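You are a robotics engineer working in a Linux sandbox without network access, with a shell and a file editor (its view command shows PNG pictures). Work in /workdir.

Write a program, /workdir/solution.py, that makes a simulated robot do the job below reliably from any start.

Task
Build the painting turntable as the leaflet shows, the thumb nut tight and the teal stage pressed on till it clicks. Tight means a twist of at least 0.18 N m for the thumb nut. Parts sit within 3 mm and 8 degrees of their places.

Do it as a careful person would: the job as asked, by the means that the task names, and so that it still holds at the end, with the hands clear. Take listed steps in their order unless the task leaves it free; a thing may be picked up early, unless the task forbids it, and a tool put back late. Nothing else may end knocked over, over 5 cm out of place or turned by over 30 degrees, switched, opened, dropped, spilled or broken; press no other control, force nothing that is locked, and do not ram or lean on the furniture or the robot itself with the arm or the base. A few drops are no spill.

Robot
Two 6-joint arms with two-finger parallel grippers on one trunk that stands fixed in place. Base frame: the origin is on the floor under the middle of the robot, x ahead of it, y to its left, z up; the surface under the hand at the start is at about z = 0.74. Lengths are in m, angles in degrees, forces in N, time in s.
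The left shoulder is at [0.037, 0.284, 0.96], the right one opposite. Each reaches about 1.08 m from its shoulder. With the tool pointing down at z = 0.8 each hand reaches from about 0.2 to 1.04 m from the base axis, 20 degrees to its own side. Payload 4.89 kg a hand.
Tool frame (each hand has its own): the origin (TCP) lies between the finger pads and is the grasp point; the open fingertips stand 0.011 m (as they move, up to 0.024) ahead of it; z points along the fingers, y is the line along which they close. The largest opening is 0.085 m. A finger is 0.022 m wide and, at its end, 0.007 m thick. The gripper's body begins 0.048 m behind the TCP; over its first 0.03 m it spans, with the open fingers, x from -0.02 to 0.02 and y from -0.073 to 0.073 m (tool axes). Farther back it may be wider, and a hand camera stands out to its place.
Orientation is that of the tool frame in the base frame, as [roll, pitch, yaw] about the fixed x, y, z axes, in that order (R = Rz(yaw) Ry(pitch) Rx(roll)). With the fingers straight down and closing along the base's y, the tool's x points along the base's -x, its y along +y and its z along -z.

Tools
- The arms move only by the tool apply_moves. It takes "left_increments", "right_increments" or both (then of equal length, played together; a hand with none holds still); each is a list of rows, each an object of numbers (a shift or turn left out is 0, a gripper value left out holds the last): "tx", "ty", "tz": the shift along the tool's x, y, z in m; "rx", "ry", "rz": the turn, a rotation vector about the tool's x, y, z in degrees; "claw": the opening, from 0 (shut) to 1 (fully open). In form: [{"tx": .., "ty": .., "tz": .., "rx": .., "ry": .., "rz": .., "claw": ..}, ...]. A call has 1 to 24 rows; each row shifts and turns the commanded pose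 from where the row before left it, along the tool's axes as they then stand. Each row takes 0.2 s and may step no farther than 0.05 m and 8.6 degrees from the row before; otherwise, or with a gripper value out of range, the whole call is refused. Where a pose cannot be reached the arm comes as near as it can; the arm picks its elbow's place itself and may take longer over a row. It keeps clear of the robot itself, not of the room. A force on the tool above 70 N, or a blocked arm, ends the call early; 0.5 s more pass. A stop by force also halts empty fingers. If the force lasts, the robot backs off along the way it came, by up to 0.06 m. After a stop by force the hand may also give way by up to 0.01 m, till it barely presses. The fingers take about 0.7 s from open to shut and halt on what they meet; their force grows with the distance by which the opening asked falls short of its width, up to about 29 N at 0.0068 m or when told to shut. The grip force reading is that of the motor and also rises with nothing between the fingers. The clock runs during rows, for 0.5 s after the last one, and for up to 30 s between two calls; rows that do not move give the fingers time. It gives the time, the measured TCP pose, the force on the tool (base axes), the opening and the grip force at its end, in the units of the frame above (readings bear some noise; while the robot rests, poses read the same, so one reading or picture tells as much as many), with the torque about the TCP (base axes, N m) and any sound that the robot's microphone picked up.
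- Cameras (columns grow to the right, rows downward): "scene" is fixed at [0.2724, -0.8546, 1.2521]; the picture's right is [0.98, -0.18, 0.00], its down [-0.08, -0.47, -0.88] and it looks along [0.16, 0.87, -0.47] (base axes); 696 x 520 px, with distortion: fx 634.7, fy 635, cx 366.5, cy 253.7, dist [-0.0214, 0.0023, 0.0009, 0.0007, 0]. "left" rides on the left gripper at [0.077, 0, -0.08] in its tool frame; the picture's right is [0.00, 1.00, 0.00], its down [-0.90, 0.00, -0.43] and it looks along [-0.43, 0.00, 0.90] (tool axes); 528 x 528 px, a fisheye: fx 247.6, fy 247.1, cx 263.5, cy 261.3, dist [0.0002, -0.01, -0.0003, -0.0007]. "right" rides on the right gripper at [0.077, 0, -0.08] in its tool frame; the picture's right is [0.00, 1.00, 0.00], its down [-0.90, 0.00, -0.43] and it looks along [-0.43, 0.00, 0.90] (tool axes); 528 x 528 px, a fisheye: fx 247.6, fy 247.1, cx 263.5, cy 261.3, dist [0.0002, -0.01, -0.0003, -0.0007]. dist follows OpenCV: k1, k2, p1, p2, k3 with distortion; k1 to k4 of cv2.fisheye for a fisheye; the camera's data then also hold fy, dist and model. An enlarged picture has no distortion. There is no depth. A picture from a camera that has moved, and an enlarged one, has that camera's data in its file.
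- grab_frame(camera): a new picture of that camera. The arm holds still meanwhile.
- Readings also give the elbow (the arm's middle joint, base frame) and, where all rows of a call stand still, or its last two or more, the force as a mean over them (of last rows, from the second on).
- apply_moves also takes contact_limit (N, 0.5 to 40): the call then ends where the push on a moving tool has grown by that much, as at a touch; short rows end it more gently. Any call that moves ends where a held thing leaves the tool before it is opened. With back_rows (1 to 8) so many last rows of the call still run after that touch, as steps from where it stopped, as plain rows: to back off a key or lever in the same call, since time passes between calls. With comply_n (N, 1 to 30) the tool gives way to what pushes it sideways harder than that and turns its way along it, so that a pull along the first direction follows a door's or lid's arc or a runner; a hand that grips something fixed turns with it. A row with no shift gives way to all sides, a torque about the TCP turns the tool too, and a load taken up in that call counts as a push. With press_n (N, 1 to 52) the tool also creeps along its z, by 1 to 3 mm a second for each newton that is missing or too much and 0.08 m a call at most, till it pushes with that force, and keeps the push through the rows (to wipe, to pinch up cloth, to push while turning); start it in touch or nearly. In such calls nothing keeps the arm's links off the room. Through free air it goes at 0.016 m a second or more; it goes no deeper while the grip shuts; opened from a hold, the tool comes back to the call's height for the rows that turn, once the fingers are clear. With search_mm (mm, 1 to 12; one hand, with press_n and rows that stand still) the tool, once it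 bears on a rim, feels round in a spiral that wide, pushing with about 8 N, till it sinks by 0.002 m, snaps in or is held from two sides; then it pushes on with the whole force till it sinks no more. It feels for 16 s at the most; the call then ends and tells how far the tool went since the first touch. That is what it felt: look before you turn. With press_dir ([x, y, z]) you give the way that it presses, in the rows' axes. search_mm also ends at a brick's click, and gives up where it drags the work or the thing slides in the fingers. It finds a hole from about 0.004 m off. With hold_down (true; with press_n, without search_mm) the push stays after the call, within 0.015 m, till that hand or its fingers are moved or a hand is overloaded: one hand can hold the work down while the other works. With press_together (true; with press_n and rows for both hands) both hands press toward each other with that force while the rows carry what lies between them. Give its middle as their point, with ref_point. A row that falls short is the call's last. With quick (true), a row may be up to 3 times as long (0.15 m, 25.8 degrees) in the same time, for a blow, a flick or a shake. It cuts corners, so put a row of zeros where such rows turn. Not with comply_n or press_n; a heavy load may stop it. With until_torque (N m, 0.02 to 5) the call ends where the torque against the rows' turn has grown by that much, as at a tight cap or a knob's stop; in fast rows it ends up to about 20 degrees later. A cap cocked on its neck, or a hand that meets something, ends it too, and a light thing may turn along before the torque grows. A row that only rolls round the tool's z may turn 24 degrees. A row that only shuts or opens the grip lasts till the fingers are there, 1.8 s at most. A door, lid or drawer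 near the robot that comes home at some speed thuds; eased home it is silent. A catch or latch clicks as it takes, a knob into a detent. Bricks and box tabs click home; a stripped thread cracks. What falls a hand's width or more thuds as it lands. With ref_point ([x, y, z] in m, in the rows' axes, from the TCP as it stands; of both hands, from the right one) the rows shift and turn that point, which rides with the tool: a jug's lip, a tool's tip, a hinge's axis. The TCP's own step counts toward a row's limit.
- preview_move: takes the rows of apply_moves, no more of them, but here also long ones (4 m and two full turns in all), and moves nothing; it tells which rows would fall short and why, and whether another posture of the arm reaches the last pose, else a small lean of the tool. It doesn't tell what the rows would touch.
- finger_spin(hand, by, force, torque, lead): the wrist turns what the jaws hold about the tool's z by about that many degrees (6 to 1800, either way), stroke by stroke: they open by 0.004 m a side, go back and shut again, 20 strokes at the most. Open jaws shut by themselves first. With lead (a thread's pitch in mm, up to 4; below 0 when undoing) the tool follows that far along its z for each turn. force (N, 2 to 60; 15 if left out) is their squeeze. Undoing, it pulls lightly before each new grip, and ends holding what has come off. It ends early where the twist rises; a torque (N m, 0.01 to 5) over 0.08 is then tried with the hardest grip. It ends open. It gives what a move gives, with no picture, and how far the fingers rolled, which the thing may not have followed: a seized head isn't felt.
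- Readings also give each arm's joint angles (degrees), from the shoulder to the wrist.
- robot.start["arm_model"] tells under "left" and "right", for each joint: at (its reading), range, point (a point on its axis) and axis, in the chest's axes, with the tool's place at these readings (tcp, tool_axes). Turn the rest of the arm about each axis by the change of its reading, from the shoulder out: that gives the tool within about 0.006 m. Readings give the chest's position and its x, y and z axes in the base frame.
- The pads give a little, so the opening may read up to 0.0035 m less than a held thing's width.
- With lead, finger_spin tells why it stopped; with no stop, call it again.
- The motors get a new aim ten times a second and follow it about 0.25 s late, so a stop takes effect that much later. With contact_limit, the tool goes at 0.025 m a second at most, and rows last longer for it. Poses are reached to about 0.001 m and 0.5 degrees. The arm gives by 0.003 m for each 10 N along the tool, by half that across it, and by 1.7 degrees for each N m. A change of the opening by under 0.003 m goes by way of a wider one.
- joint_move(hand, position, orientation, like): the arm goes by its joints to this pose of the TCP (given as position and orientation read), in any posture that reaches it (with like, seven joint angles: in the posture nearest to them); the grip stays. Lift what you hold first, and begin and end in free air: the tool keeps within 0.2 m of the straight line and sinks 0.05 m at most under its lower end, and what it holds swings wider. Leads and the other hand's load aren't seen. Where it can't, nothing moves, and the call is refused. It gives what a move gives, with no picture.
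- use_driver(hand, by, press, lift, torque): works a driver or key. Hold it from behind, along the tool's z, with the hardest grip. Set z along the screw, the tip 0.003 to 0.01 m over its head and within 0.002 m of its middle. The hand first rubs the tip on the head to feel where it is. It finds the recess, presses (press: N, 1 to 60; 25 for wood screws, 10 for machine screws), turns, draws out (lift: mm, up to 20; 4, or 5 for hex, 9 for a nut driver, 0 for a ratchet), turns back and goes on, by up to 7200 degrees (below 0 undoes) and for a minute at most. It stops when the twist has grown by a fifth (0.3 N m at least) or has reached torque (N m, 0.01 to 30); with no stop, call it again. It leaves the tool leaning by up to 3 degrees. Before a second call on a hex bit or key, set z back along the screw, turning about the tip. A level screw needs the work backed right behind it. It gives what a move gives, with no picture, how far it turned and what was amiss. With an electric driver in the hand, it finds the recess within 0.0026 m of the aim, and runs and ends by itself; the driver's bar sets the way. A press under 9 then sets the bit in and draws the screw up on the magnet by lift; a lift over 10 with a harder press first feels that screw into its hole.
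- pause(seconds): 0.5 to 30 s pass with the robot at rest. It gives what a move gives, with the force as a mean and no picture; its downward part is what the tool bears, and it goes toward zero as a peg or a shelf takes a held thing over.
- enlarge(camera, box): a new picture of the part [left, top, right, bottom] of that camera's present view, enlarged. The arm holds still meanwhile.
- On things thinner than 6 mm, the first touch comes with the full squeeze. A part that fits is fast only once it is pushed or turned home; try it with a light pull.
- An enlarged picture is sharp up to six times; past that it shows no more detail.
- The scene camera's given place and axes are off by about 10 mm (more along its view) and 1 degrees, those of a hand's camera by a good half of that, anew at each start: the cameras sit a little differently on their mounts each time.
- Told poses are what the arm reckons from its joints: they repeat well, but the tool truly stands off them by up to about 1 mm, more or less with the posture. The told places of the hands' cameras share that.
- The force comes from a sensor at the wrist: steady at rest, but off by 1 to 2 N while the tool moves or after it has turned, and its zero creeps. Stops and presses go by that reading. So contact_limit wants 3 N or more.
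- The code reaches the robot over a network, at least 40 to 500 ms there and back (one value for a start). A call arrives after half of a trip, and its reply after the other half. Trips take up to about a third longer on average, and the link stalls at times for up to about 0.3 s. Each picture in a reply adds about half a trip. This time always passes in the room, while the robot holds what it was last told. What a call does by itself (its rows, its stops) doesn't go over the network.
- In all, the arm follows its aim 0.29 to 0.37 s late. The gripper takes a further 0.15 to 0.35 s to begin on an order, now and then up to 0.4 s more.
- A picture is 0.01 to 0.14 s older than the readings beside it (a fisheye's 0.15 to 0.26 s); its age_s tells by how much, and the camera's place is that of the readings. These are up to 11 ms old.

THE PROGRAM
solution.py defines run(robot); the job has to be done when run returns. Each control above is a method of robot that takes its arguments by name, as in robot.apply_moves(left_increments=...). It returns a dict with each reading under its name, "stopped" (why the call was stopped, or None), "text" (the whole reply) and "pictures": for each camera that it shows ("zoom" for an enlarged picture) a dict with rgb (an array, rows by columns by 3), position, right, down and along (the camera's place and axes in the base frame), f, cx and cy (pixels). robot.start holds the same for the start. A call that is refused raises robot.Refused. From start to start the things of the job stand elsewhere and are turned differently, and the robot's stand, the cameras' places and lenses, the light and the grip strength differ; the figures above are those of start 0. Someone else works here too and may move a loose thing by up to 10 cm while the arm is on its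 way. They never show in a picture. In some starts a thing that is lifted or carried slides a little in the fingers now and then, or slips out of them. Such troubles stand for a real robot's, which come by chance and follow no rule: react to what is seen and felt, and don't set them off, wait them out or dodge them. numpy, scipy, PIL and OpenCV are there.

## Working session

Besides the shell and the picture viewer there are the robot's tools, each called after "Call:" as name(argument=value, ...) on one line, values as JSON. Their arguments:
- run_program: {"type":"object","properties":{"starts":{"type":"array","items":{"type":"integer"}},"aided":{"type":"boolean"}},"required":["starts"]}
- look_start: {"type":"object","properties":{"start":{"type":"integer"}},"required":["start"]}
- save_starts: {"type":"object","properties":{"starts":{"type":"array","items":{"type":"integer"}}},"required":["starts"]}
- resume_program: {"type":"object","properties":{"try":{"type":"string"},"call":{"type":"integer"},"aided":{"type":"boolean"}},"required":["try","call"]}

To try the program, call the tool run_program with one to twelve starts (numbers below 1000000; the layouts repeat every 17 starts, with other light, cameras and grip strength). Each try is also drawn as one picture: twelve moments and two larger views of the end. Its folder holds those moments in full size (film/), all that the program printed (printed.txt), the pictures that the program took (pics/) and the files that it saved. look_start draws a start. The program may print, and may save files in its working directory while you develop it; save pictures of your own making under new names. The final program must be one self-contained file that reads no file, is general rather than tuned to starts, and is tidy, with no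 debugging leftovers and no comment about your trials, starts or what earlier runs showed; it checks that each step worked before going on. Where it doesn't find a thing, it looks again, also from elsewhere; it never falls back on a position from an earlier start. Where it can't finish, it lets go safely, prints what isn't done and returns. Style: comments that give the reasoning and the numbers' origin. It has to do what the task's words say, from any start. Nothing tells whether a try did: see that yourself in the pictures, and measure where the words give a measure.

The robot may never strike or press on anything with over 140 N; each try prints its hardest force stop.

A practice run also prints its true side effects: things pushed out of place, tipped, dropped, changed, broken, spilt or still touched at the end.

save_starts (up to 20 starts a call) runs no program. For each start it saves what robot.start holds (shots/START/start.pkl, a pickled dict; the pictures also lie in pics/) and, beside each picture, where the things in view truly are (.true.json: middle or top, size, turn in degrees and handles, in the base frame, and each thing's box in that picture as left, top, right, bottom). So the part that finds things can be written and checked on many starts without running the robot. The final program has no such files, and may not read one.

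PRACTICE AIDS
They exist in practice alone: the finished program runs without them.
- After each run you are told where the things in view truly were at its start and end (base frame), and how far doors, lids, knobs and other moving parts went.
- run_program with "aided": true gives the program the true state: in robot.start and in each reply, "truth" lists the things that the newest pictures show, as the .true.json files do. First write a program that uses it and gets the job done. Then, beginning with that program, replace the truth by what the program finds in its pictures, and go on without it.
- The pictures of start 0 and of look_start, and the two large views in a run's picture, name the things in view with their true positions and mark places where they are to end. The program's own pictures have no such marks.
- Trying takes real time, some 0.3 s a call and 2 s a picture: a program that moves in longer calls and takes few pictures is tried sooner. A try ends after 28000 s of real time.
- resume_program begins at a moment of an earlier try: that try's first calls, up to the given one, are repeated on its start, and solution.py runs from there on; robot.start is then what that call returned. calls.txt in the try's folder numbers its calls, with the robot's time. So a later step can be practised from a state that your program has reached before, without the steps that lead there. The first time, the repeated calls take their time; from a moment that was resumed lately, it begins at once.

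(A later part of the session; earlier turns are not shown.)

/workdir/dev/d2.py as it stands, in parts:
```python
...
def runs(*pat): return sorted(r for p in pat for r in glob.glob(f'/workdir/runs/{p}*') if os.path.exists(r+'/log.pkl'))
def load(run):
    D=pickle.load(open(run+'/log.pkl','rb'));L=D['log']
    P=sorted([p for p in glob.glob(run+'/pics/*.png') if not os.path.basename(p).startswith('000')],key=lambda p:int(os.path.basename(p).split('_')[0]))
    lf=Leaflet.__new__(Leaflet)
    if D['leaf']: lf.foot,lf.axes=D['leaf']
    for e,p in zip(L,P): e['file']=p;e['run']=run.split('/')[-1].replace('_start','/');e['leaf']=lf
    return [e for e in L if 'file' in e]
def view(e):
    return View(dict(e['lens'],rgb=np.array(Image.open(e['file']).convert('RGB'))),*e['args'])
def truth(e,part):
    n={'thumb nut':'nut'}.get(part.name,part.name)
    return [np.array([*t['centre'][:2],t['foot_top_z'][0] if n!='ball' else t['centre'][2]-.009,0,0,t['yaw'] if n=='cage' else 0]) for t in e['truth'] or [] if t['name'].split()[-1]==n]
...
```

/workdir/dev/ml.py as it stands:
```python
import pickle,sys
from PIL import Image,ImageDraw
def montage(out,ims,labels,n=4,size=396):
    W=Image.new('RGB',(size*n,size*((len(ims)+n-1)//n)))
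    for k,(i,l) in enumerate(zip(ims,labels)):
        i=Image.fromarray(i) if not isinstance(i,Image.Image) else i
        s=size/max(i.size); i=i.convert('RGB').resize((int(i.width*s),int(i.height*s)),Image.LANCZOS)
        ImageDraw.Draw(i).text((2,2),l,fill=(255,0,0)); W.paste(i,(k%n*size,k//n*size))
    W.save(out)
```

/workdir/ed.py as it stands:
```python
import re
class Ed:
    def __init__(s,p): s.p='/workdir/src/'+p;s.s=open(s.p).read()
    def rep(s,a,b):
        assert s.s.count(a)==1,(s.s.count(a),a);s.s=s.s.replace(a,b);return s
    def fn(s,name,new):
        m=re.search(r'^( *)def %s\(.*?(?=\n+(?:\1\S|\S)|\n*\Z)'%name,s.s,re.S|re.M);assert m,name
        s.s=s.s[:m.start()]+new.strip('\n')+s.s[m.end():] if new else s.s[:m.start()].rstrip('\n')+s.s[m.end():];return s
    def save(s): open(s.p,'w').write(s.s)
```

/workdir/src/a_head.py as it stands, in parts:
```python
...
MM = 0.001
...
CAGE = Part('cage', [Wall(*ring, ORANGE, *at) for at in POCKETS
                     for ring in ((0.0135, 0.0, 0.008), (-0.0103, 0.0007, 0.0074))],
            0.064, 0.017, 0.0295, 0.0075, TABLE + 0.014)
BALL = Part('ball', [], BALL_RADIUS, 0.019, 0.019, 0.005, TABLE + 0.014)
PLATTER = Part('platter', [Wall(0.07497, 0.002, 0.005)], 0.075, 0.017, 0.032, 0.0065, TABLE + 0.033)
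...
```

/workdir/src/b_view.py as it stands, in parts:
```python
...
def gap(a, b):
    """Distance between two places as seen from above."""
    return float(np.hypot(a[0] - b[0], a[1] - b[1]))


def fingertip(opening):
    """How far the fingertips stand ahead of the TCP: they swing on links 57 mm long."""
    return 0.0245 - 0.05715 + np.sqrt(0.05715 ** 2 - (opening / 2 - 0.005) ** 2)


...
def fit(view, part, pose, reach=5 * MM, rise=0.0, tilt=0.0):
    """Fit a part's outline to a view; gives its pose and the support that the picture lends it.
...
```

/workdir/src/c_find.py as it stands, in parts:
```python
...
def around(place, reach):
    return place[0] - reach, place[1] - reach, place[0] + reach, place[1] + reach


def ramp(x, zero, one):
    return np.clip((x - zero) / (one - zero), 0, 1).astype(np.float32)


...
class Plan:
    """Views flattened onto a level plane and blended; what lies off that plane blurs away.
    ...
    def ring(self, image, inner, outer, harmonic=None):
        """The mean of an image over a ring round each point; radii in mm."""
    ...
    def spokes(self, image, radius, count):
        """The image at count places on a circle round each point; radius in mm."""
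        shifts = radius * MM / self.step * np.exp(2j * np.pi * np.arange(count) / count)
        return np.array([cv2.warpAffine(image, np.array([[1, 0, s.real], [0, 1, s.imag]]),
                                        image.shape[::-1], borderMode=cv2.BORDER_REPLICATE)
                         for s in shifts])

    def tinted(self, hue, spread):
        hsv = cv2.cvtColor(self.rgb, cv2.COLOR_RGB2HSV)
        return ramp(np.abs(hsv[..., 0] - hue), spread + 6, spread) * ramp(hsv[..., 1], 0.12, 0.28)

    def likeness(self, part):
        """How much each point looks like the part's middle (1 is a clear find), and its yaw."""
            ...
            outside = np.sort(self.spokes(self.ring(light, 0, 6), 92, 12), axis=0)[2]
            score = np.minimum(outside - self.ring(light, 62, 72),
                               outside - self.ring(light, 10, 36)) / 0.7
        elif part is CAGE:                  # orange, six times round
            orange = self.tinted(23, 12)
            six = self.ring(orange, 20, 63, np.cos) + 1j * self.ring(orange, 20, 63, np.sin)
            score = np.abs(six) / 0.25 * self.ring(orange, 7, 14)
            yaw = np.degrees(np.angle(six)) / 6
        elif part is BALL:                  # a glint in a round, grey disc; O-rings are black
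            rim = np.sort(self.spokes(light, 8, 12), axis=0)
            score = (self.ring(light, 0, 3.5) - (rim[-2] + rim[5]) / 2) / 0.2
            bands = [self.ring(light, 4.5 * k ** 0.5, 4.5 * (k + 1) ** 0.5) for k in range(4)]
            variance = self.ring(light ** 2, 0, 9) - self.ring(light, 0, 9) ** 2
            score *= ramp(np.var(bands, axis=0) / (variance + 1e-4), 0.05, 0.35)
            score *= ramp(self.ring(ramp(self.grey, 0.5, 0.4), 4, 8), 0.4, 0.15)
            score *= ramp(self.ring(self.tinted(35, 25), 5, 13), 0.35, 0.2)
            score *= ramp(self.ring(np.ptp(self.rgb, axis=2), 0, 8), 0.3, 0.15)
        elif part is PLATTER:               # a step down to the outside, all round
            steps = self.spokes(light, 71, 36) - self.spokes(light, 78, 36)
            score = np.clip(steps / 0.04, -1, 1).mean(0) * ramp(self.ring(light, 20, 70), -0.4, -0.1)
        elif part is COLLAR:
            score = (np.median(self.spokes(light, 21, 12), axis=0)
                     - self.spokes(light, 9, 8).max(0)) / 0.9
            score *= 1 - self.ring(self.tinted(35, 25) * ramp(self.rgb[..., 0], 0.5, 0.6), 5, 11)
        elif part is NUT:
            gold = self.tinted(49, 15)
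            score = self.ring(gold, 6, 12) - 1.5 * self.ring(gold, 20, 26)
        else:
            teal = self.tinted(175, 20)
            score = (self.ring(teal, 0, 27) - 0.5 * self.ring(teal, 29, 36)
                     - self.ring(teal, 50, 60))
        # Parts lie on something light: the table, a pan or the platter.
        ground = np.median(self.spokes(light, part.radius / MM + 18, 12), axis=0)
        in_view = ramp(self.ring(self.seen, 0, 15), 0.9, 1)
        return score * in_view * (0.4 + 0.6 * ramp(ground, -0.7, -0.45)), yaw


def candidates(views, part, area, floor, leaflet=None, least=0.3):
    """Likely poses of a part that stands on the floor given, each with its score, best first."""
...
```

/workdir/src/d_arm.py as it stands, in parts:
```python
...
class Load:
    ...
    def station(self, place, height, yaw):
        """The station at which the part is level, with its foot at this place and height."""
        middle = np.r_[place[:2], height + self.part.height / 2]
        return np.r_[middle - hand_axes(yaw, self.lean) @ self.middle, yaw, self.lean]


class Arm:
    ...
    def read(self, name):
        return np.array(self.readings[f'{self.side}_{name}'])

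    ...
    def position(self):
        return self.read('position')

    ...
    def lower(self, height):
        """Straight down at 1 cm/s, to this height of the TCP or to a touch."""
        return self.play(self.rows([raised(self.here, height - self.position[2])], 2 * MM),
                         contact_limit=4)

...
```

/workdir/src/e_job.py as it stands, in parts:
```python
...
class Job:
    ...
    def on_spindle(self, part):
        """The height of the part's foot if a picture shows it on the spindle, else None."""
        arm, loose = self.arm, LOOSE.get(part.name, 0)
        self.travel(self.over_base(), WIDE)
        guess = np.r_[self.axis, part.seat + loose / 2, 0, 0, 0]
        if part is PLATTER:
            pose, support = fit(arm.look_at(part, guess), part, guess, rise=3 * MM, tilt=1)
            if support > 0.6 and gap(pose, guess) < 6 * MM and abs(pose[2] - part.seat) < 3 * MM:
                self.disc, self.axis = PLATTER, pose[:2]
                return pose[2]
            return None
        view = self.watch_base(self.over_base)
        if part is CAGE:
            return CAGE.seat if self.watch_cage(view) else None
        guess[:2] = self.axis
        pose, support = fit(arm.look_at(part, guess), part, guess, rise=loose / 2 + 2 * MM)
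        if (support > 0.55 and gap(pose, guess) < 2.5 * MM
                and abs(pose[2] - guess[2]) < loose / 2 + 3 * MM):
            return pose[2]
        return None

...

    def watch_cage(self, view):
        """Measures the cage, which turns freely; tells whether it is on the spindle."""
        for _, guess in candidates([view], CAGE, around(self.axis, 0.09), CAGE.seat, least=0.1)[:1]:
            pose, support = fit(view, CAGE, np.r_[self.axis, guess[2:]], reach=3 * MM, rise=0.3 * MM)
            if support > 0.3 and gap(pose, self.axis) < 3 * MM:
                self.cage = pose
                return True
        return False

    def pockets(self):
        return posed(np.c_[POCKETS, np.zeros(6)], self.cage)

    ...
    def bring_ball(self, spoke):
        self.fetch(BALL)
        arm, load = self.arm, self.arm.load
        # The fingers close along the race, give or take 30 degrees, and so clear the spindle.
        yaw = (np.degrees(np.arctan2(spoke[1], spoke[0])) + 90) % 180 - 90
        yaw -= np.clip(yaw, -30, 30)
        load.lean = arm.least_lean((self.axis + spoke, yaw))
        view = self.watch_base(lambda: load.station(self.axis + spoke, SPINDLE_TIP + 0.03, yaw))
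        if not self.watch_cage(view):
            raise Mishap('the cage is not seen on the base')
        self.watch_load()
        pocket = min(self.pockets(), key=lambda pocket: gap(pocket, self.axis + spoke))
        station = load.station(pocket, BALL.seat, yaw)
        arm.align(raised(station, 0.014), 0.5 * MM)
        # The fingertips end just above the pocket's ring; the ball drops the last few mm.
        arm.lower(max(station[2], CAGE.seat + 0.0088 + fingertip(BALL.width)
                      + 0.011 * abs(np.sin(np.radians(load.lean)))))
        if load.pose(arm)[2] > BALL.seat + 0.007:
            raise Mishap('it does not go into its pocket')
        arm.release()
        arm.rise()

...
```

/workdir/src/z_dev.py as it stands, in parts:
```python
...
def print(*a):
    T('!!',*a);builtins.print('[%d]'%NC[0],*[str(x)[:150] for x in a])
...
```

View /workdir/m1.png

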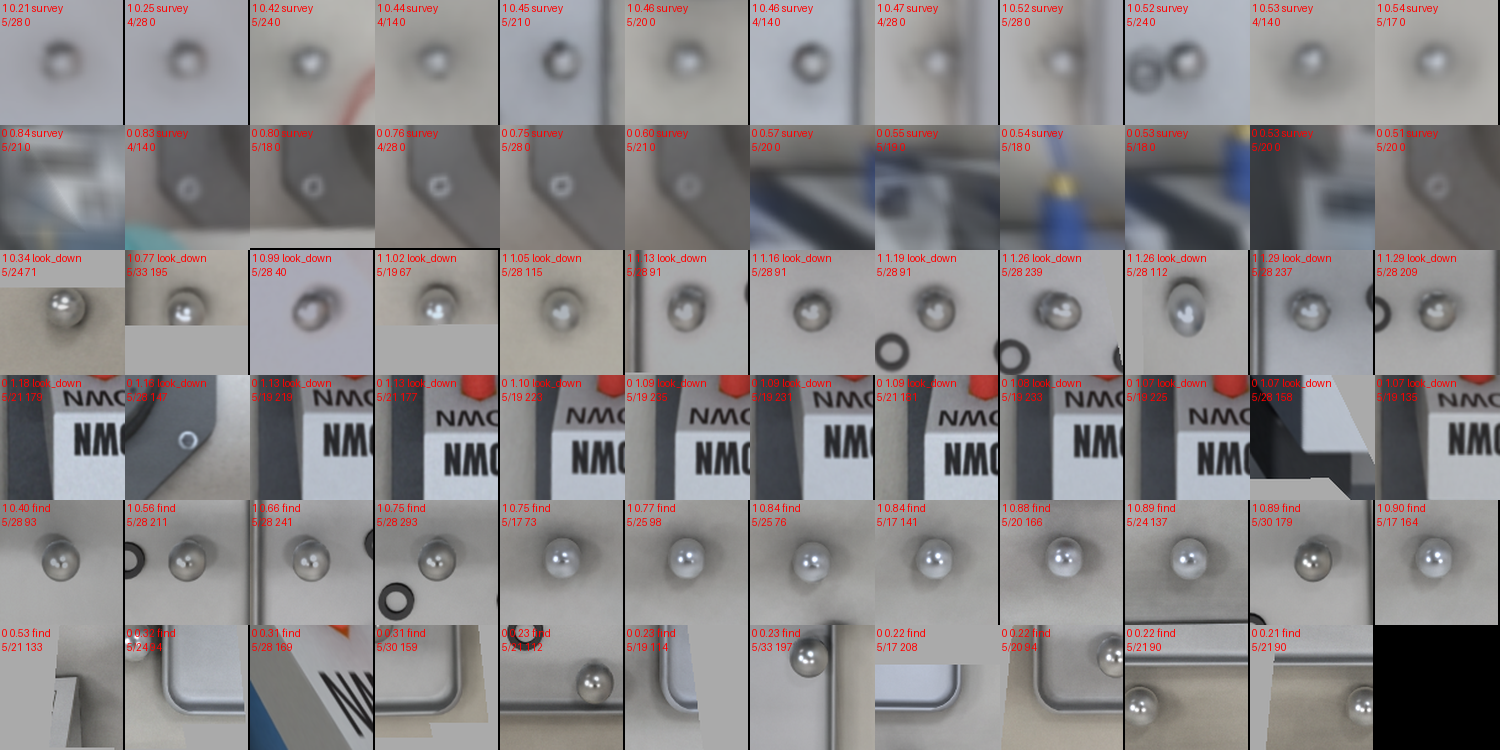

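```bash
cd /workdir; python3 - <<'EOF'
from ed import Ed
e=Ed('c_find.py')
a=e.s.index("        elif part is BALL:  ");b=e.s.index("        elif part is PLATTER:")
e.s=e.s[:a]+"""        elif part is BALL:                  # a glint in a round, grey disc; O-rings are black
            rim = np.sort(self.spokes(light, 7.5, 12), axis=0)
            score = np.tanh((self.ring(light, 0, 3.5) - rim[7]) / 0.2)
            bands = [self.ring(light, 4.5 * k ** 0.5, 4.5 * (k + 1) ** 0.5) for k in range(4)]
            variance = self.ring(light ** 2, 0, 9) - self.ring(light, 0, 9) ** 2
            score *= ramp(np.var(bands, axis=0) / (variance + 1e-4), 0.05, 0.4)
            score *= ramp(rim[-1] - rim[0], 0.8, 0.5) * ramp(rim[5], -0.9, -0.65)
            score *= ramp(self.ring(self.tinted(35, 25), 5, 13), 0.35, 0.2)
            score *= ramp(self.ring(np.ptp(self.rgb, axis=2), 0, 8), 0.25, 0.12)
"""+e.s[b:]
e.save()
EOF
OMP_NUM_THREADS=1 python3 dev/t_hb.py 014 015
```

```text
survey 71 [0.22 0.24 0.27 0.37 0.39 0.4  0.4  0.42 0.43 0.45 0.45 0.46 0.49 0.53] 177 [0.67 0.65 0.64 0.63 0.62 0.5  0.49 0.46 0.45 0.44 0.43 0.43 0.42 0.41]
look_down 123 [0.23 0.72 0.73 0.8  0.82 0.83 0.84 0.86 0.86 0.86 0.87 0.87 0.88 0.88] 459 [0.97 0.96 0.96 0.96 0.96 0.96 0.96 0.96 0.96 0.96 0.96 0.96 0.96 0.96]
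find 70 [0.37 0.43 0.47 0.58 0.58 0.59 0.61 0.62 0.64 0.64 0.64 0.65 0.67 0.68] 25 [0.95 0.88 0.85 0.8  0.8  0.77 0.76 0.75 0.75 0.75 0.73 0.67 0.65 0.64]
```

View /workdir/m1.png

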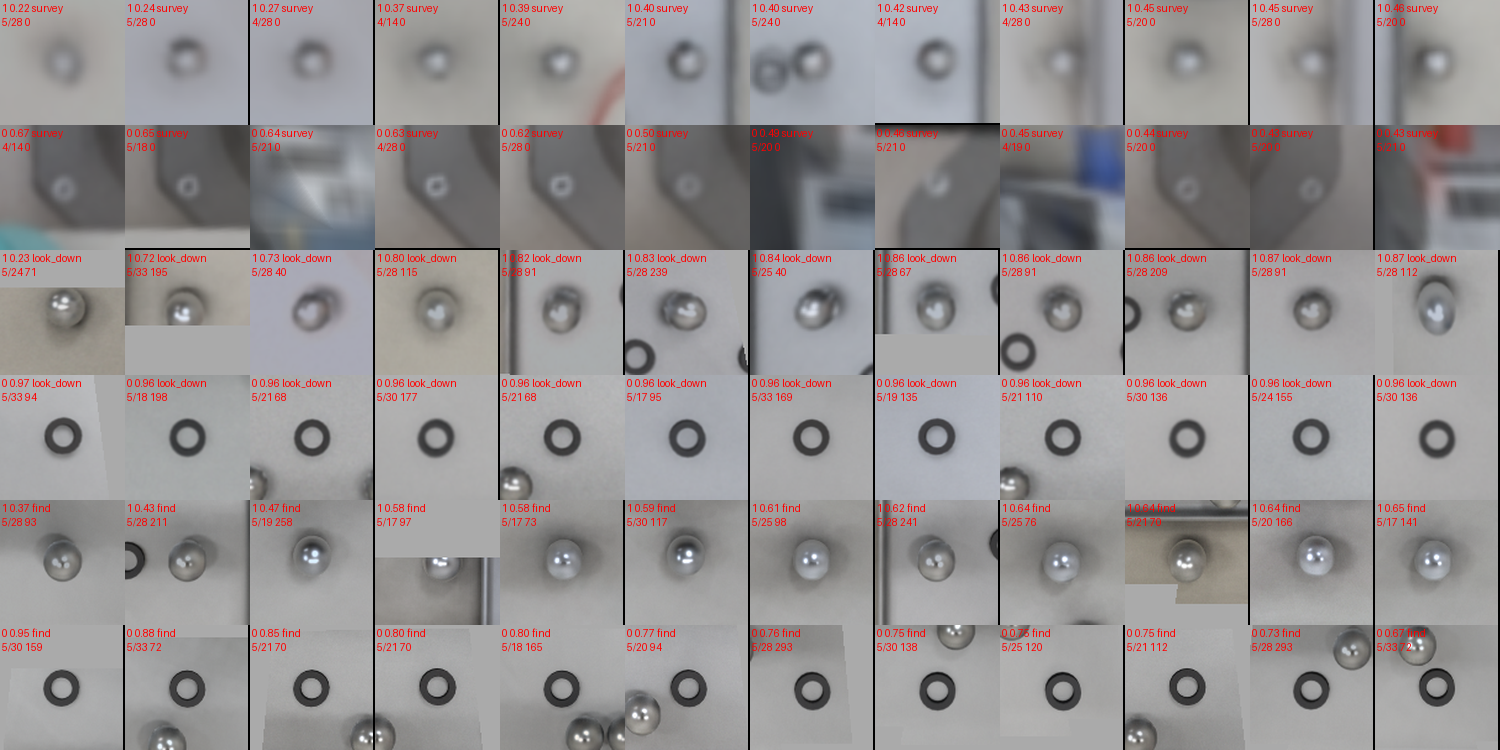

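```bash
cd /workdir; python3 - <<'EOF'
from ed import Ed
Ed('c_find.py').rep("""            score *= ramp(rim[-1] - rim[0], 0.8, 0.5) * ramp(rim[5], -0.9, -0.65)
""","""            score *= ramp(rim[-1] - rim[0], 0.8, 0.5)
            score *= ramp(self.ring(ramp(self.grey, 0.55, 0.45), 5, 8), 0.6, 0.35)
""").rep("ramp(ground, -0.7, -0.45)","ramp(ground, -0.5, -0.25)").save()
EOF
OMP_NUM_THREADS=1 python3 dev/t_hb.py 014 015
```

```text
/workdir/runs/014_start28 2
/workdir/runs/015_start28 3
survey 71 [0.22 0.24 0.27 0.37 0.39 0.4  0.4  0.42 0.43 0.45 0.45 0.46 0.49 0.53] 78 [0.46 0.42 0.42 0.4  0.39 0.39 0.38 0.37 0.37 0.37 0.36 0.35 0.35 0.34]
look_down 123 [0.23 0.72 0.73 0.8  0.82 0.83 0.84 0.86 0.86 0.86 0.87 0.87 0.88 0.88] 183 [0.83 0.79 0.72 0.7  0.55 0.53 0.52 0.52 0.52 0.52 0.52 0.51 0.51 0.51]
find 70 [0.37 0.43 0.47 0.58 0.58 0.59 0.61 0.62 0.64 0.64 0.64 0.65 0.67 0.68] 5 [0.3  0.25 0.25 0.22 0.21]
```

View /workdir/m1.png

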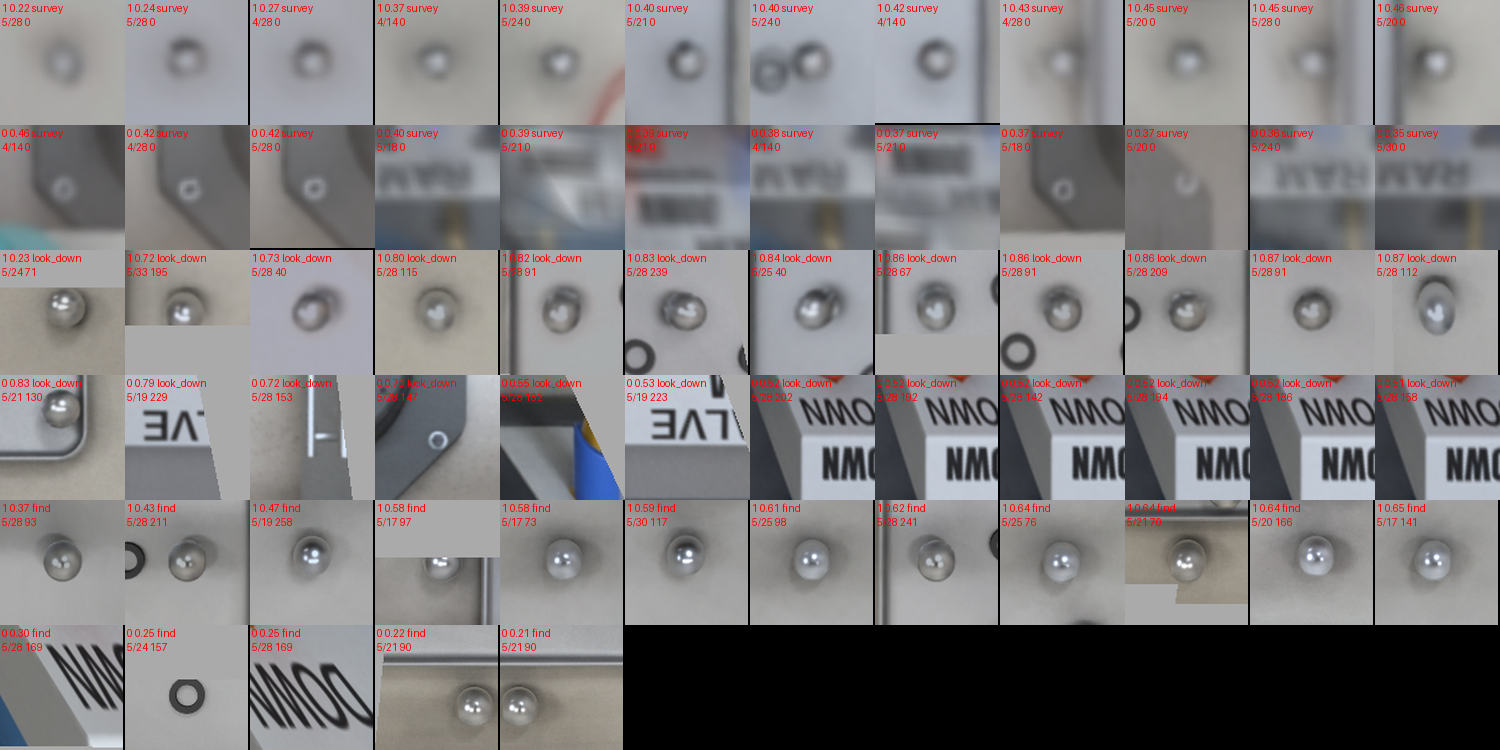

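```bash
cd /workdir; python3 - <<'EOF'
import sys; sys.path.insert(0,'/workdir/dev')
from d2 import *
M=[]
for r in runs('014','015'):
    for e in load(r):
        if e['tag']!='watch_base' or e['load'] not in(None,'ball') or e['fits'][0][0]!='base': continue
        t=truth(e,CAGE)
        if not t or gap(t[0],e['axis'])>.005: continue
        v=view(e);ax=e['fits'][0][3][:2]
        C=candidates([v],CAGE,around(ax,.09),CAGE.seat,least=.01)
        f=[f for f in e['fits'] if f[0]=='cage']
        M.append((C[0][0] if C else 0,f[0][4] if f else 0,(f[0][3][5]-t[0][5]+30)%60-30 if f else 0,e))
A=np.array([m[:3] for m in M]);print(len(A));print(np.percentile(A,[0,1,3,10,50,90,99,100],axis=0).T)
S=sorted(M,key=lambda m:m[0])[:4]+sorted(M,key=lambda m:m[1])[1:5]
montage('m1.png',[np.array(Image.open(m[3]['file']).convert('RGB')) for m in S],['%s %d sc %.2f sup %.2f'%(m[3]['run'],m[3]['call'],m[0],m[1]) for m in S],4,360)
EOF
```

```text
163
[[ 0.1   0.11  0.13  0.15  0.61  0.65  0.67  0.68]
 [ 0.    0.43  0.45  0.51  0.67  0.74  0.8   0.8 ]
 [-0.29 -0.28 -0.25 -0.21  0.08  0.42  0.53  0.74]]
```

View /workdir/m1.png

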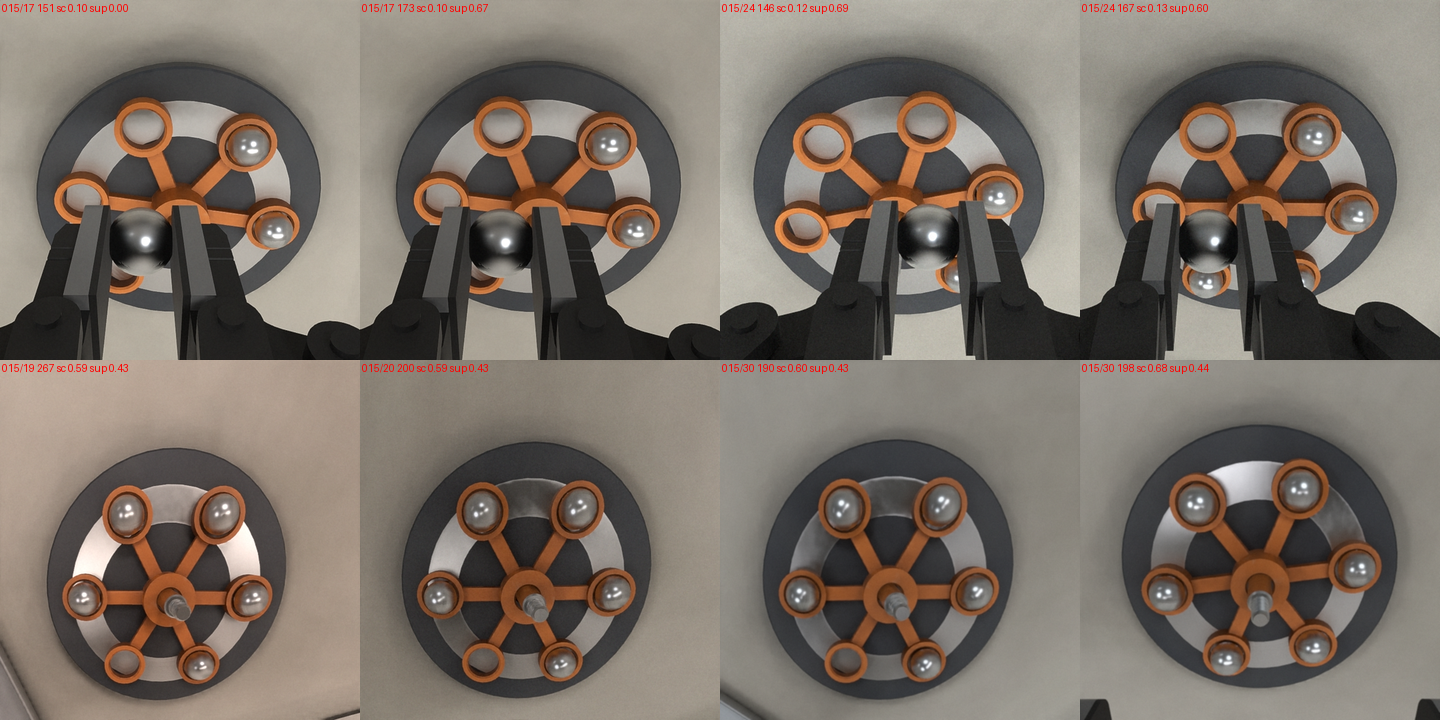

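```bash
cd /workdir; python3 - <<'EOF'
from ed import Ed
Ed('e_job.py').fn('watch_cage','''
    def watch_cage(self, view):
        """Measures the cage, which turns freely; tells whether it is on the spindle."""
        _, yaws = Plan([view], CAGE.seat + 0.006, around(self.axis, 0.07), 1.5 * MM).likeness(CAGE)
        guess = np.r_[self.axis, CAGE.seat, 0, 0, yaws[len(yaws) // 2, len(yaws) // 2]]
        pose, support = fit(view, CAGE, guess, reach=3 * MM, rise=0.3 * MM)
        if support < 0.3 or gap(pose, self.axis) > 3 * MM:
            return False
        self.cage = pose
        return True
''').rep("""        arm.lower(max(station[2], CAGE.seat + 0.0088 + fingertip(BALL.width)
                      + 0.011 * abs(np.sin(np.radians(load.lean)))))
        if load.pose(arm)[2] > BALL.seat + 0.007:
""","""        height = max(station[2], CAGE.seat + 0.0088 + fingertip(BALL.width)
                     + 0.011 * abs(np.sin(np.radians(load.lean))))
        arm.lower(height)
        if arm.position[2] > height + 3 * MM:
""").save()
EOF
for s in 17 18 19 20 21 24 25 28 30 33; do python3 - $s <<'EOF'
import sys,re
L=open('/workdir/runs/015_start%s/trace.txt'%sys.argv[1]).read().split('\n')
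out=[];
for i,l in enumerate(L):
    m=re.search(r'roll (\d+) (\w+) T \[(.*?)\]',l)
    if m:
        t=float(m[3].split(',')[2]);n=int(m[1])
        if n==3 and 'roll 3' not in L[i-1]:
            z=[x for x in L[:i] if 'roll' in x][-1];out.append('| z%s:'%re.search(r'T \[(.*?)\]',z)[1].split(',')[2])
        if n==3: out.append('%.2f'%t)
        elif n in(8,16) : out.append('%s%s'%('L' if n==16 else 's','!' if m[2]=='True' else ''))
    if 'twist_tight' in l or 'heard snap' in l or 'heard cr' in l or 'heard cl' in l or 'heard th' in l: out.append('<'+l.split(']')[0][1:]+l[-12:]+'>')
print(sys.argv[1],' '.join(out))
EOF
done; cat runs/015_start17/*.txt | grep -i -E "twist|N m|turn" | grep -v '^\[' | head; ls runs/015_start17
```

```text
17 L L L L L L L s s s s! | z 0.02: 0.20 0.24 0.29 0.29 0.38 <433 804t_tight True> <467 865e heard snap>
18 L L L L L L L s s! | z -0.01: 0.11 0.12 0.11 0.09 -0.01 0.08 0.13 0.17 0.19 0.26 0.28 <387 726t_tight True> <427 791e heard snap>
19 L L L L L L s s s s s! | z 0.0: 0.12 0.08 0.05 0.15 0.18 0.24 0.22 0.30 0.31 <469 856t_tight True> <509 922e heard snap>
20 L L L L L L s s s s s s! | z 0.0: 0.16 0.12 0.21 0.23 0.23 0.29 0.34 <385 682t_tight True> <424 742e heard snap>
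21 L L L L L s s s s s s s! | z 0.0: 0.15 0.17 0.22 0.26 0.24 0.26 0.18 0.21 0.17 0.16 0.13 0.10 0.03 0.13 <416 689_tight False> s! | z 0.0: 0.20 0.28 0.33 <429 705t_tight True> <464 761e heard snap>
24 L L L L L L s s s! | z -0.01: 0.22 0.18 0.20 0.20 0.15 0.14 0.11 0.11 0.12 0.09 0.03 0.06 0.14 0.18 <372 777_tight False> s! | z 0.0: 0.23 0.25 0.20 0.19 0.22 0.18 0.18 0.14 0.11 0.12 0.10 0.04 -0.01 0.11 <397 818_tight False> s! | z -0.02: 0.23 0.29 <409 837t_tight True> <450 913e heard snap>
25 L L L L L s s s s s s s! | z -0.02: 0.06 0.01 0.09 0.16 0.14 0.21 0.27 0.28 <427 879t_tight True> <457 939e heard snap>
28 L L L L L L s s s s! | z -0.01: 0.11 0.21 0.23 0.23 0.31 <507 1006t_tight True> <539 1057e heard snap>
30 L L L L L L s s s s s s! | z 0.0: 0.14 0.17 0.25 0.30 0.29 <390 689t_tight True> <431 753e heard snap>
33 L L L L L L s s s s! | z 0.0: 0.18 0.17 0.24 0.27 0.33 <408 688t_tight True> <447 748e heard snap>
calls.txt
film
film.png
log.pkl
pics
printed.txt
solution.py
trace.txt
```

```bash
cd /workdir; python3 - <<'EOF'
import sys; sys.path.insert(0,'/workdir/dev')
from d2 import *
L=load('/workdir/runs/015_start24')
print([t for t in L[-1]['truth'] if 'nut' in t['name'] or 'base' in t['name']])
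for r in runs('015'):
    L=load(r);o=[]
    E=[i for i,e in enumerate(L) if e['tag']=='run_nut_down']
    if not E: continue
    for e in L[E[0]:E[-1]+2][-7:]:
        T={t['name'].split()[-1]:t for t in e['truth']}
        o.append('%d:%s/%s/%s'%(e['call'],T['nut']['yaw'],T['base']['yaw'],T.get('collar',{}).get('yaw')))
    print(r[-2:],' '.join(o))
EOF
awk -F'[][ ]' '$2>=348 && $2<=410' runs/015_start24/trace.txt | cut -c1-120 | grep -v stop
```

```text
[{'name': 'turntable base', 'centre': [0.485, -0.051, 0.774], 'size': [0.15, 0.15, 0.069], 'yaw': 3.0, 'tilt': 0, 'foot_top_z': [0.74, 0.809]}, {'name': 'thumb nut', 'centre': [0.485, -0.051, 0.806], 'size': [0.028, 0.028, 0.012], 'yaw': -45.0, 'tilt': 0, 'foot_top_z': [0.8, 0.812]}]
17 382:77.0/93.0/-20.0 390:13.0/93.0/-20.0 397:-46.0/93.0/-20.0 405:-93.0/93.0/-20.0 412:-141.0/93.0/-20.0 419:172.0/93.0/-20.0 438:131.0/93.0/-20.0
18 325:-127.0/180.0/45.0 332:-67.0/180.0/45.0 342:-8.0/180.0/45.0 353:-130.0/180.0/45.0 360:149.0/180.0/45.0 367:102.0/180.0/45.0 391:52.0/180.0/45.0
19 414:61.0/-90.0/-130.0 422:121.0/-90.0/-130.0 430:16.0/-90.0/-130.0 437:-32.0/-90.0/-130.0 444:-80.0/-90.0/-130.0 451:-128.0/-90.0/-130.0 473:178.0/-90.0/-130.0
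20 330:11.0/-97.0/1.0 337:-92.0/-97.0/1.0 344:-140.0/-97.0/1.0 351:173.0/-97.0/1.0 358:125.0/-97.0/1.0 365:77.0/-97.0/1.0 390:63.0/-97.0/1.0
21 363:-111.0/121.0/-50.0 371:-158.0/121.0/-50.0 379:154.0/121.0/-50.0 386:107.0/121.0/-50.0 393:58.0/121.0/-51.0 417:44.0/121.0/-51.0 434:42.0/121.0/-51.0
24 326:-104.0/4.0/-121.0 334:82.0/4.0/-121.0 341:34.0/4.0/-121.0 349:-13.0/4.0/-121.0 373:-42.0/4.0/-122.0 398:-45.0/3.0/-122.0 414:-45.0/3.0/-122.0
25 372:23.0/137.0/149.0 379:-24.0/137.0/149.0 386:-72.0/137.0/149.0 394:-120.0/137.0/149.0 403:-169.0/137.0/149.0 410:143.0/137.0/148.0 432:131.0/137.0/148.0
28 448:30.0/169.0/158.0 459:90.0/168.0/157.0 466:-56.0/168.0/157.0 475:-104.0/168.0/157.0 482:-152.0/168.0/157.0 493:160.0/168.0/157.0 511:144.0/168.0/156.0
30 340:-31.0/-87.0/0.0 347:-138.0/-87.0/0.0 354:174.0/-87.0/0.0 361:128.0/-87.0/0.0 369:80.0/-87.0/-1.0 376:38.0/-87.0/-1.0 394:22.0/-87.0/-1.0
33 359:-28.0/-40.0/46.0 366:31.0/-40.0/46.0 373:-100.0/-40.0/46.0 380:-148.0/-40.0/46.0 387:163.0/-40.0/46.0 394:116.0/-40.0/46.0 413:90.0/-40.0/46.0
[348 738]   roll 6 False T [0.01, -0.02, 0.0] F [ 0.   0.  -0.2] j7 -152.1 op 38.0
[349 738]   fit run_nut_down thumb nut  sup 0.98 [484.9 -50.6 799.5]  d [-0.1  0.1 -0.2] err [-0.1 -0.6 -0.5] tilt 0
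[350 740] align [0.3 0.1 0. ]
[351 742] fingers 0.0 -> 27.2 F [ 0.  -0.2  0.6] T 0.01 z 826.3
[353 745]   roll 8 True T [0.03, -0.09, -0.25] F [-0.6 -0.2  0.8] j7 -128.1 op 27.2
[354 747] fingers 37.2 -> 37.6 F [-0.3 -0.3  0.3] T 0.01 z 826.2
[355 749]   roll 5 False T [0.03, -0.03, -0.01] F [-0.2 -0.2 -0.4] j7 -151.9 op 37.6
[356 750] fingers 0.0 -> 27.6 F [ 0.1 -0.3 -0.1] T 0.00 z 828.1
[358 753]   roll 3 False T [-0.03, -0.03, 0.22] F [-1.  -0.7  3.9] j7 -150.4 op 27.599999999999998
[359 755]   roll 3 False T [-0.01, -0.06, 0.18] F [-1.1 -0.8  4.3] j7 -148.6 op 27.599999999999998
[360 757]   roll 3 False T [-0.06, 0.03, 0.2] F [-0.3 -0.5  4.3] j7 -146.3 op 28.0
[361 758]   roll 3 False T [-0.04, -0.05, 0.2] F [0.1 0.1 1.8] j7 -144.5 op 28.0
[362 760]   roll 3 False T [0.09, -0.01, 0.15] F [0.9 0.  3.2] j7 -142.3 op 28.0
[363 762]   roll 3 False T [-0.02, 0.03, 0.14] F [0.3 0.3 3.2] j7 -140.5 op 28.0
[364 764]   roll 3 False T [0.06, -0.02, 0.11] F [ 0.5 -0.2  3. ] j7 -138.5 op 28.0
[365 765]   roll 3 False T [0.08, 0.01, 0.11] F [ 0.2 -0.3  3.5] j7 -136.4 op 28.0
[366 767]   roll 3 False T [0.01, -0.02, 0.12] F [0.2 0.1 3.3] j7 -134.5 op 27.599999999999998
[367 769]   roll 3 False T [0.02, -0.05, 0.09] F [ 0.  -0.4  3.4] j7 -132.3 op 27.599999999999998
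[368 770]   roll 3 False T [0.05, 0.02, 0.03] F [ 0.2 -0.5  3.2] j7 -130.3 op 27.599999999999998
[369 772]   roll 3 False T [0.02, -0.04, 0.06] F [-0.1 -0.4  3.1] j7 -128.3 op 27.2
[370 774]   roll 3 False T [0.03, 0.02, 0.14] F [-0.3  1.9  2.7] j7 -126.5 op 27.2
[371 776]   roll 3 False T [0.03, 0.02, 0.18] F [ 0.4 -0.5  3.3] j7 -124.6 op 27.2
[372 777] fingers 37.2 -> 37.6 F [-0.3 -0.3  0.3] T -0.01 z 825.7
[372 777] twist_tight False
[373 777]   fit run_nut_down thumb nut  sup 0.98 [484.6 -50.6 799.4]  d [-0.3 -0.1 -0.1] err [-0.4 -0.6 -0.6] tilt 0
[375 781] align [ 0.1  0.5 -0.3]
[376 783] fingers 0.0 -> 27.2 F [ 0.5 -0.8  0.5] T 0.02 z 826.1
[378 785]   roll 8 True T [0.01, -0.02, -0.04] F [-0.1  0.   0. ] j7 -151.5 op 27.2
[379 787] fingers 37.2 -> 37.6 F [-0.1 -0.1 -0.2] T 0.01 z 825.8
[380 789]   roll 4 False T [0.02, -0.02, 0.0] F [-0.1 -0.2 -0.1] j7 -152.0 op 37.6
[381 791] fingers 0.0 -> 27.2 F [-1.  -0.6  0.3] T 0.01 z 827.6
[383 794]   roll 3 False T [0.02, -0.04, 0.23] F [-0.6 -0.8  3.2] j7 -150.5 op 27.599999999999998
[384 796]   roll 3 False T [-0.01, -0.05, 0.25] F [-0.2  0.   2.6] j7 -148.4 op 27.599999999999998
[385 797]   roll 3 False T [0.07, -0.03, 0.2] F [-0.4 -0.6  3. ] j7 -146.6 op 27.599999999999998
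[386 799]   roll 3 False T [0.02, 0.0, 0.19] F [-0.4  0.   3. ] j7 -144.4 op 27.599999999999998
[387 801]   roll 3 False T [0.0, -0.02, 0.22] F [0.  0.1 2.7] j7 -142.4 op 28.0
[388 802]   roll 3 False T [0.04, -0.01, 0.18] F [-0.2 -0.1  2.7] j7 -140.3 op 28.0
[389 804]   roll 3 False T [0.07, -0.04, 0.18] F [-0.1 -0.6  2.9] j7 -138.4 op 28.0
[390 806]   roll 3 False T [0.02, -0.01, 0.14] F [-0.1 -0.1  3.4] j7 -136.3 op 28.0
[391 808]   roll 3 False T [0.05, -0.06, 0.11] F [-0.4 -0.2  3. ] j7 -134.4 op 28.0
[392 809]   roll 3 False T [0.07, -0.12, 0.12] F [-0.7 -0.5  2.8] j7 -132.3 op 27.599999999999998
[393 811]   roll 3 False T [0.06, -0.03, 0.1] F [-0.2 -0.5  3.1] j7 -130.4 op 27.599999999999998
[394 813]   roll 3 False T [0.0, -0.02, 0.04] F [0.  0.1 0.2] j7 -128.1 op 27.599999999999998
[395 814]   roll 3 False T [0.1, -0.02, -0.01] F [-0.2 -0.8  0.2] j7 -126.2 op 27.2
[396 816]   roll 3 False T [0.11, -0.01, 0.11] F [-0.7 -0.5  0.5] j7 -124.3 op 27.2
[397 818] fingers 37.2 -> 37.6 F [-0.2 -0.3 -0.1] T -0.01 z 826.6
[397 818] twist_tight False
[398 818]   fit run_nut_down thumb nut  sup 0.98 [484.9 -50.8 799.5]  d [ 0.2 -0.2  0.1] err [-0.1  0.2 -0.5] tilt 0
[399 821] align [ 0.1 -0.1 -0.4]
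[400 823] fingers 0.0 -> 27.2 F [-0.1  1.3 -0.2] T 0.01 z 826.0
[402 825]   roll 8 True T [0.05, 0.0, -0.12] F [0.  0.  0.5] j7 -151.4 op 27.2
[403 827] fingers 37.2 -> 37.6 F [ 0.5 -0.1  0.2] T -0.02 z 825.8
[404 829]   roll 4 False T [0.0, 0.07, -0.02] F [ 0.5  0.  -0.2] j7 -152.2 op 37.6
[405 831] fingers 0.0 -> 27.2 F [ 0.5 -0.7  0.3] T -0.02 z 827.5
[407 834]   roll 3 False T [-0.03, 0.05, 0.23] F [ 0.7 -0.2  2.3] j7 -150.6 op 27.2
[408 836]   roll 3 False T [-0.02, 0.08, 0.29] F [ 0.6 -0.2  2.6] j7 -148.7 op 27.2
[409 837] fingers 37.2 -> 37.6 F [ 0.3 -0.5  0.1] T 0.02 z 826.4
[409 837] twist_tight True
```

```bash
cd /workdir; sed -n 355,358p runs/015_start24/calls.txt | cut -c1-400; python3 - <<'EOF'
import pickle,glob
for s in (0,1,7):
    d=pickle.load(open(f'/workdir/shots/{s}/start.pkl','rb'));print(s,list(d.keys()) if s==0 else '');
print(d['text'][:1500])
EOF
grep -h -i "gripper_force\|grip" runs/00*/printed.txt runs/010*/printed.txt | head -10 | cut -c1-200
```

```text
355 748.8 s apply_moves
356 750.5 s apply_moves
357 751.7 s apply_moves
358 753.4 s apply_moves
0 ['stopped', 'text', 'time', 'left_position', 'left_orientation', 'left_contact_force', 'left_torque', 'left_opening', 'left_gripper_force', 'left_joint angles', 'left_elbow', 'right_position', 'right_orientation', 'right_contact_force', 'right_torque', 'right_opening', 'right_gripper_force', 'right_joint angles', 'right_elbow', 'chest position', 'chest axes', 'pictures', 'arm_model']
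1 
7 
time: 0.0
left_position: [0.5818, 0.223, 1.0193]
left_orientation: [-180.0, 0.1, -180.0]
left_contact_force: [0.0, 0.0, 0.0]
left_torque: [0.0, 0.0, 0.0]
left_opening: 0.0853
left_gripper_force: 0.1
left_joint angles: [6.8, 9.1, 0.0, 98.4, 107.7, 90.0, 6.8]
left_elbow: [0.126, 0.405, 1.38]
right_position: [0.5391, -0.2663, 1.007]
right_orientation: [-180.0, 0.0, -180.0]
right_contact_force: [0.0, 0.0, 0.0]
right_torque: [0.0, 0.0, 0.0]
right_opening: 0.0853
right_gripper_force: 0.0
right_joint angles: [2.4, 2.3, 0.0, 107.9, 110.2, 90.0, 2.3]
right_elbow: [0.077, -0.4122, 1.385]
chest position: [-0.0001, 0.0, 0.9601]
chest axes: [[1.0, 0.0, 0.0], [0.0, 1.0, 0.0], [0.0, 0.0, 1.0]]
left_gripper_force: 0.0
right_gripper_force: 0.0
chest axes: [[1.0, 0.0, 0.0002], [0.0, 1.0, -0.0001], [-0.0002, 0.0001, 1.0]] dict_keys(['stopped', 'text', 'time', 'left_position', 'left_orientation', 'left_contact_force', 'left_torque', 'left_open
   >> ['fingers rolled: 130.0', 'strokes: 2', 'stopped: the grip shut on nothing']
```

```bash
cd /workdir; for s in 17 18 19 20 21 24 25 28 30 33; do python3 - $s <<'EOF'
import sys,re
L=open('/workdir/runs/015_start%s/trace.txt'%sys.argv[1]).read().split('\n')
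out=[];part=None
for i,l in enumerate(L):
    m=re.search(r'fit watch_load (\w+).*?sup (\S+).* d (\[.*?\]) err (\[.*?\]) tilt (\d+)',l)
    if m:
        part=m[1]
        if part!='ball' and 'watch_load' not in L[i+1]:
            out.append('\n   %s s%s d%s e%s t%s%s'%(part[:4],m[2],re.sub(' +',' ',m[3]),re.sub(' +',' ',m[4]),m[5],'*' if 'watch_load' in L[i-1] else ''))
    m=re.search(r'lower (\w+) short (\S+) F (\[.*?\]) load-axis (\[.*\])',l)
    if m and part!='ball': out.append('%s%s'%(m[1][0],m[4].strip('[] ').split()[-1]))
print(sys.argv[1],' '.join(out))
EOF
done
```

```text
17 
   cage s0.93 d[-0.1 -0.1 0.7] e[ 0.1 0.3 -0.3] t0 F40. F-0.6 
   plat s0.98 d[ 0. -0.1 0.2] e[-0.3 -0.2 0.6] t0 F21.8 T0.4 
   coll s0.85 d[ 0.2 -0.1 0.1] e[ 0.6 0.5 -0.1] t0 T-0. 
   thum s0.93 d[-0.5 0. -0.4] e[-1. -0.2 -0.7] t0 T6.7 
   stag s0.86 d[ 0.3 -0.2 -0.7] e[ 0.8 -0.1 -0.4] t0 F16.1 T1.4
18 
   cage s0.94 d[-0.3 0.1 0.4] e[-1.3 -0.1 0.3] t0 F40.7 F-0.2 
   plat s0.99 d[-0.2 -0. -2.9] e[-0.3 0.3 0.4] t0 F22.5 T2.9 
   coll s0.89 d[-0.2 -0. 0.3] e[ 0.3 0.4 -0.4] t0 T-0.1 
   thum s0.97 d[-0.2 0. 0.2] e[ 0.2 -0.3 0.6] t0 T6.7 
   stag s0.77 d[ 0.1 -0. -0.4] e[-0.7 0. -0.7] t1 F16.6 T1.
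19 
   cage s0.87 d[-0.2 -0.2 0. ] e[-0.2 -0.9 -0.2] t0 F41.4 T0.3 
   plat s0.98 d[-0.2 0.2 0.2] e[-0.4 0.2 0.1] t1 F21.5 T0.1 
   coll s0.87 d[-0.2 0. 0.2] e[-0.1 -0.2 -0.2] t0 T0.3 
   thum s0.97 d[-0.3 -0. -0.4] e[ 0.4 0.2 -0.2] t0 T7. 
   stag s0.84 d[-0. 0. -0.5] e[-0.1 -0.4 -0.6] t0 F16.2 T1.2
20 
   cage s0.82 d[-0.2 -0.3 0.2] e[-0.4 -1.3 1. ] t0 F40. T0.2 
   plat s0.88 d[0.3 0.4 0.5] e[0.5 0.4 0.7] t1 F21.2 T-0.1 
   coll s0.85 d[0.1 0.1 0.1] e[-0.4 -0.2 -0. ] t0 T0.2 
   thum s0.97 d[-0.3 -0.1 -0.4] e[-0.5 -0.4 -0. ] t0 T6.8 
   stag s0.79 d[ 0. 0.2 -0.1] e[-0.2 -0.1 -0.6] t0 F17.5 T1.
21 
   cage s0.92 d[ 0.2 -0.3 -0.3] e[-0.6 -0.7 0.5] t1 F40.3 T0.4 
   plat s0.98 d[-0.5 0. -0.4] e[-0.9 -0.9 -0.3] t0 F21.5 T0.3 
   coll s0.86 d[-0.4 -0.4 -0.1] e[-0.9 -0.5 0.4] t0 T0. 
   thum s0.99 d[-0.5 0.3 -1.1] e[-0. -0.1 -0.9] t1 T7. 
   stag s0.77 d[ 0.6 -0.4 -0.8] e[-0.6 -0.6 -0.2] t0 F16.3 T1.2
24 
   cage s0.91 d[-0.4 -0.3 0.4] e[-0.5 -1. 0.3] t1 F40.3 T-0.2 
   plat s0.98 d[0. 0.1 0.4] e[-0. 0.7 0.3] t0 F22.1 T-0.1 
   coll s0.87 d[-0.1 0.2 0.3] e[-0.7 -0.4 0.4] t1 T-0.2 
   thum s0.98 d[-0.2 -0.1 -0.2] e[-0.6 -0.5 0. ] t0 T6.8 
   stag s0.81 d[ 0.3 0.2 -0.5] e[-0.7 -0.2 -0.3] t0 F16.2 T1.3
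25 
   cage s0.93 d[-0.2 -0.1 0. ] e[-0.3 -0. -0.2] t0 F40.1 F-0. 
   plat s0.96 d[ 0.2 -0.1 -0.2] e[-0.1 0.1 0.3] t0 F21.2 T0.3 
   coll s0.88 d[0. 0.6 0.4] e[ 0.1 0.8 -0.2] t1 T-0.1 T-56.3 
   thum s0.97 d[-0.2 -0.7 -0.3] e[-0.5 -0.5 -0.4] t0 T6.6 
   stag s0.79 d[ 0.6 0.7 -0.3] e[ 0.4 0.7 -0.8] t0* F16.9 F0.7
28 
   cage s0.87 d[-0.1 -0.5 0.2] e[ 0.4 -0.8 0.5] t0 F40.4 F-0. 
   plat s1.00 d[ 0.4 -0.3 0. ] e[ 0.6 -0.2 -0.1] t0 F21.5 T15.3 
   plat s0.98 d[ 0.2 -0.4 -0. ] e[ 0.8 -0.9 0.3] t0 F21.2 F-0.1 
   coll s0.95 d[0. 0.2 0.1] e[ 0.9 -0.2 0.1] t0 T0.4 
   thum s0.97 d[ 0.1 -0.2 0. ] e[-0.7 0.1 -0.5] t0 T6.9 
   stag s0.77 d[ 0.2 0.1 -0.4] e[ 0.5 -0.1 0. ] t0 F16.8 T1.1
30 
   cage s0.93 d[-0.3 0.1 0.1] e[-0.3 -0.4 0.4] t0 F40.6 T0.1 
   plat s0.91 d[ 0.5 0.1 -0.3] e[ 0.6 1.2 -0.7] t1 F22.1 T-0.1 
   coll s0.85 d[ 0. 0.4 -0.2] e[-0.8 0.5 -0.2] t0 T0.2 
   thum s0.97 d[-0.1 -0.3 -0.2] e[ 0.1 -0.2 -0.2] t1 T7. 
   stag s0.80 d[-0. 0.3 -0.6] e[-1. 0.6 -0.6] t0 F16.7 T1.2
33 
   cage s0.89 d[-0.3 0.1 0.2] e[ 0.7 -0.1 0.1] t0 F40.1 T0.1 
   plat s0.97 d[-0.2 -0. -2. ] e[-0.8 -0.3 0.4] t0 F21.3 T2.1 
   coll s0.93 d[-0. -0.2 0.4] e[0.1 0.3 0.1] t1 T-0.3 
   thum s0.90 d[-0.4 0.2 -0.4] e[-0.9 0.1 -0.8] t0 T6.9 
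   stag s0.81 d[ 1.8 -3.2 -1.8] e[ 0. -1.5 -1. ] t4* F16.9 T1.7
```

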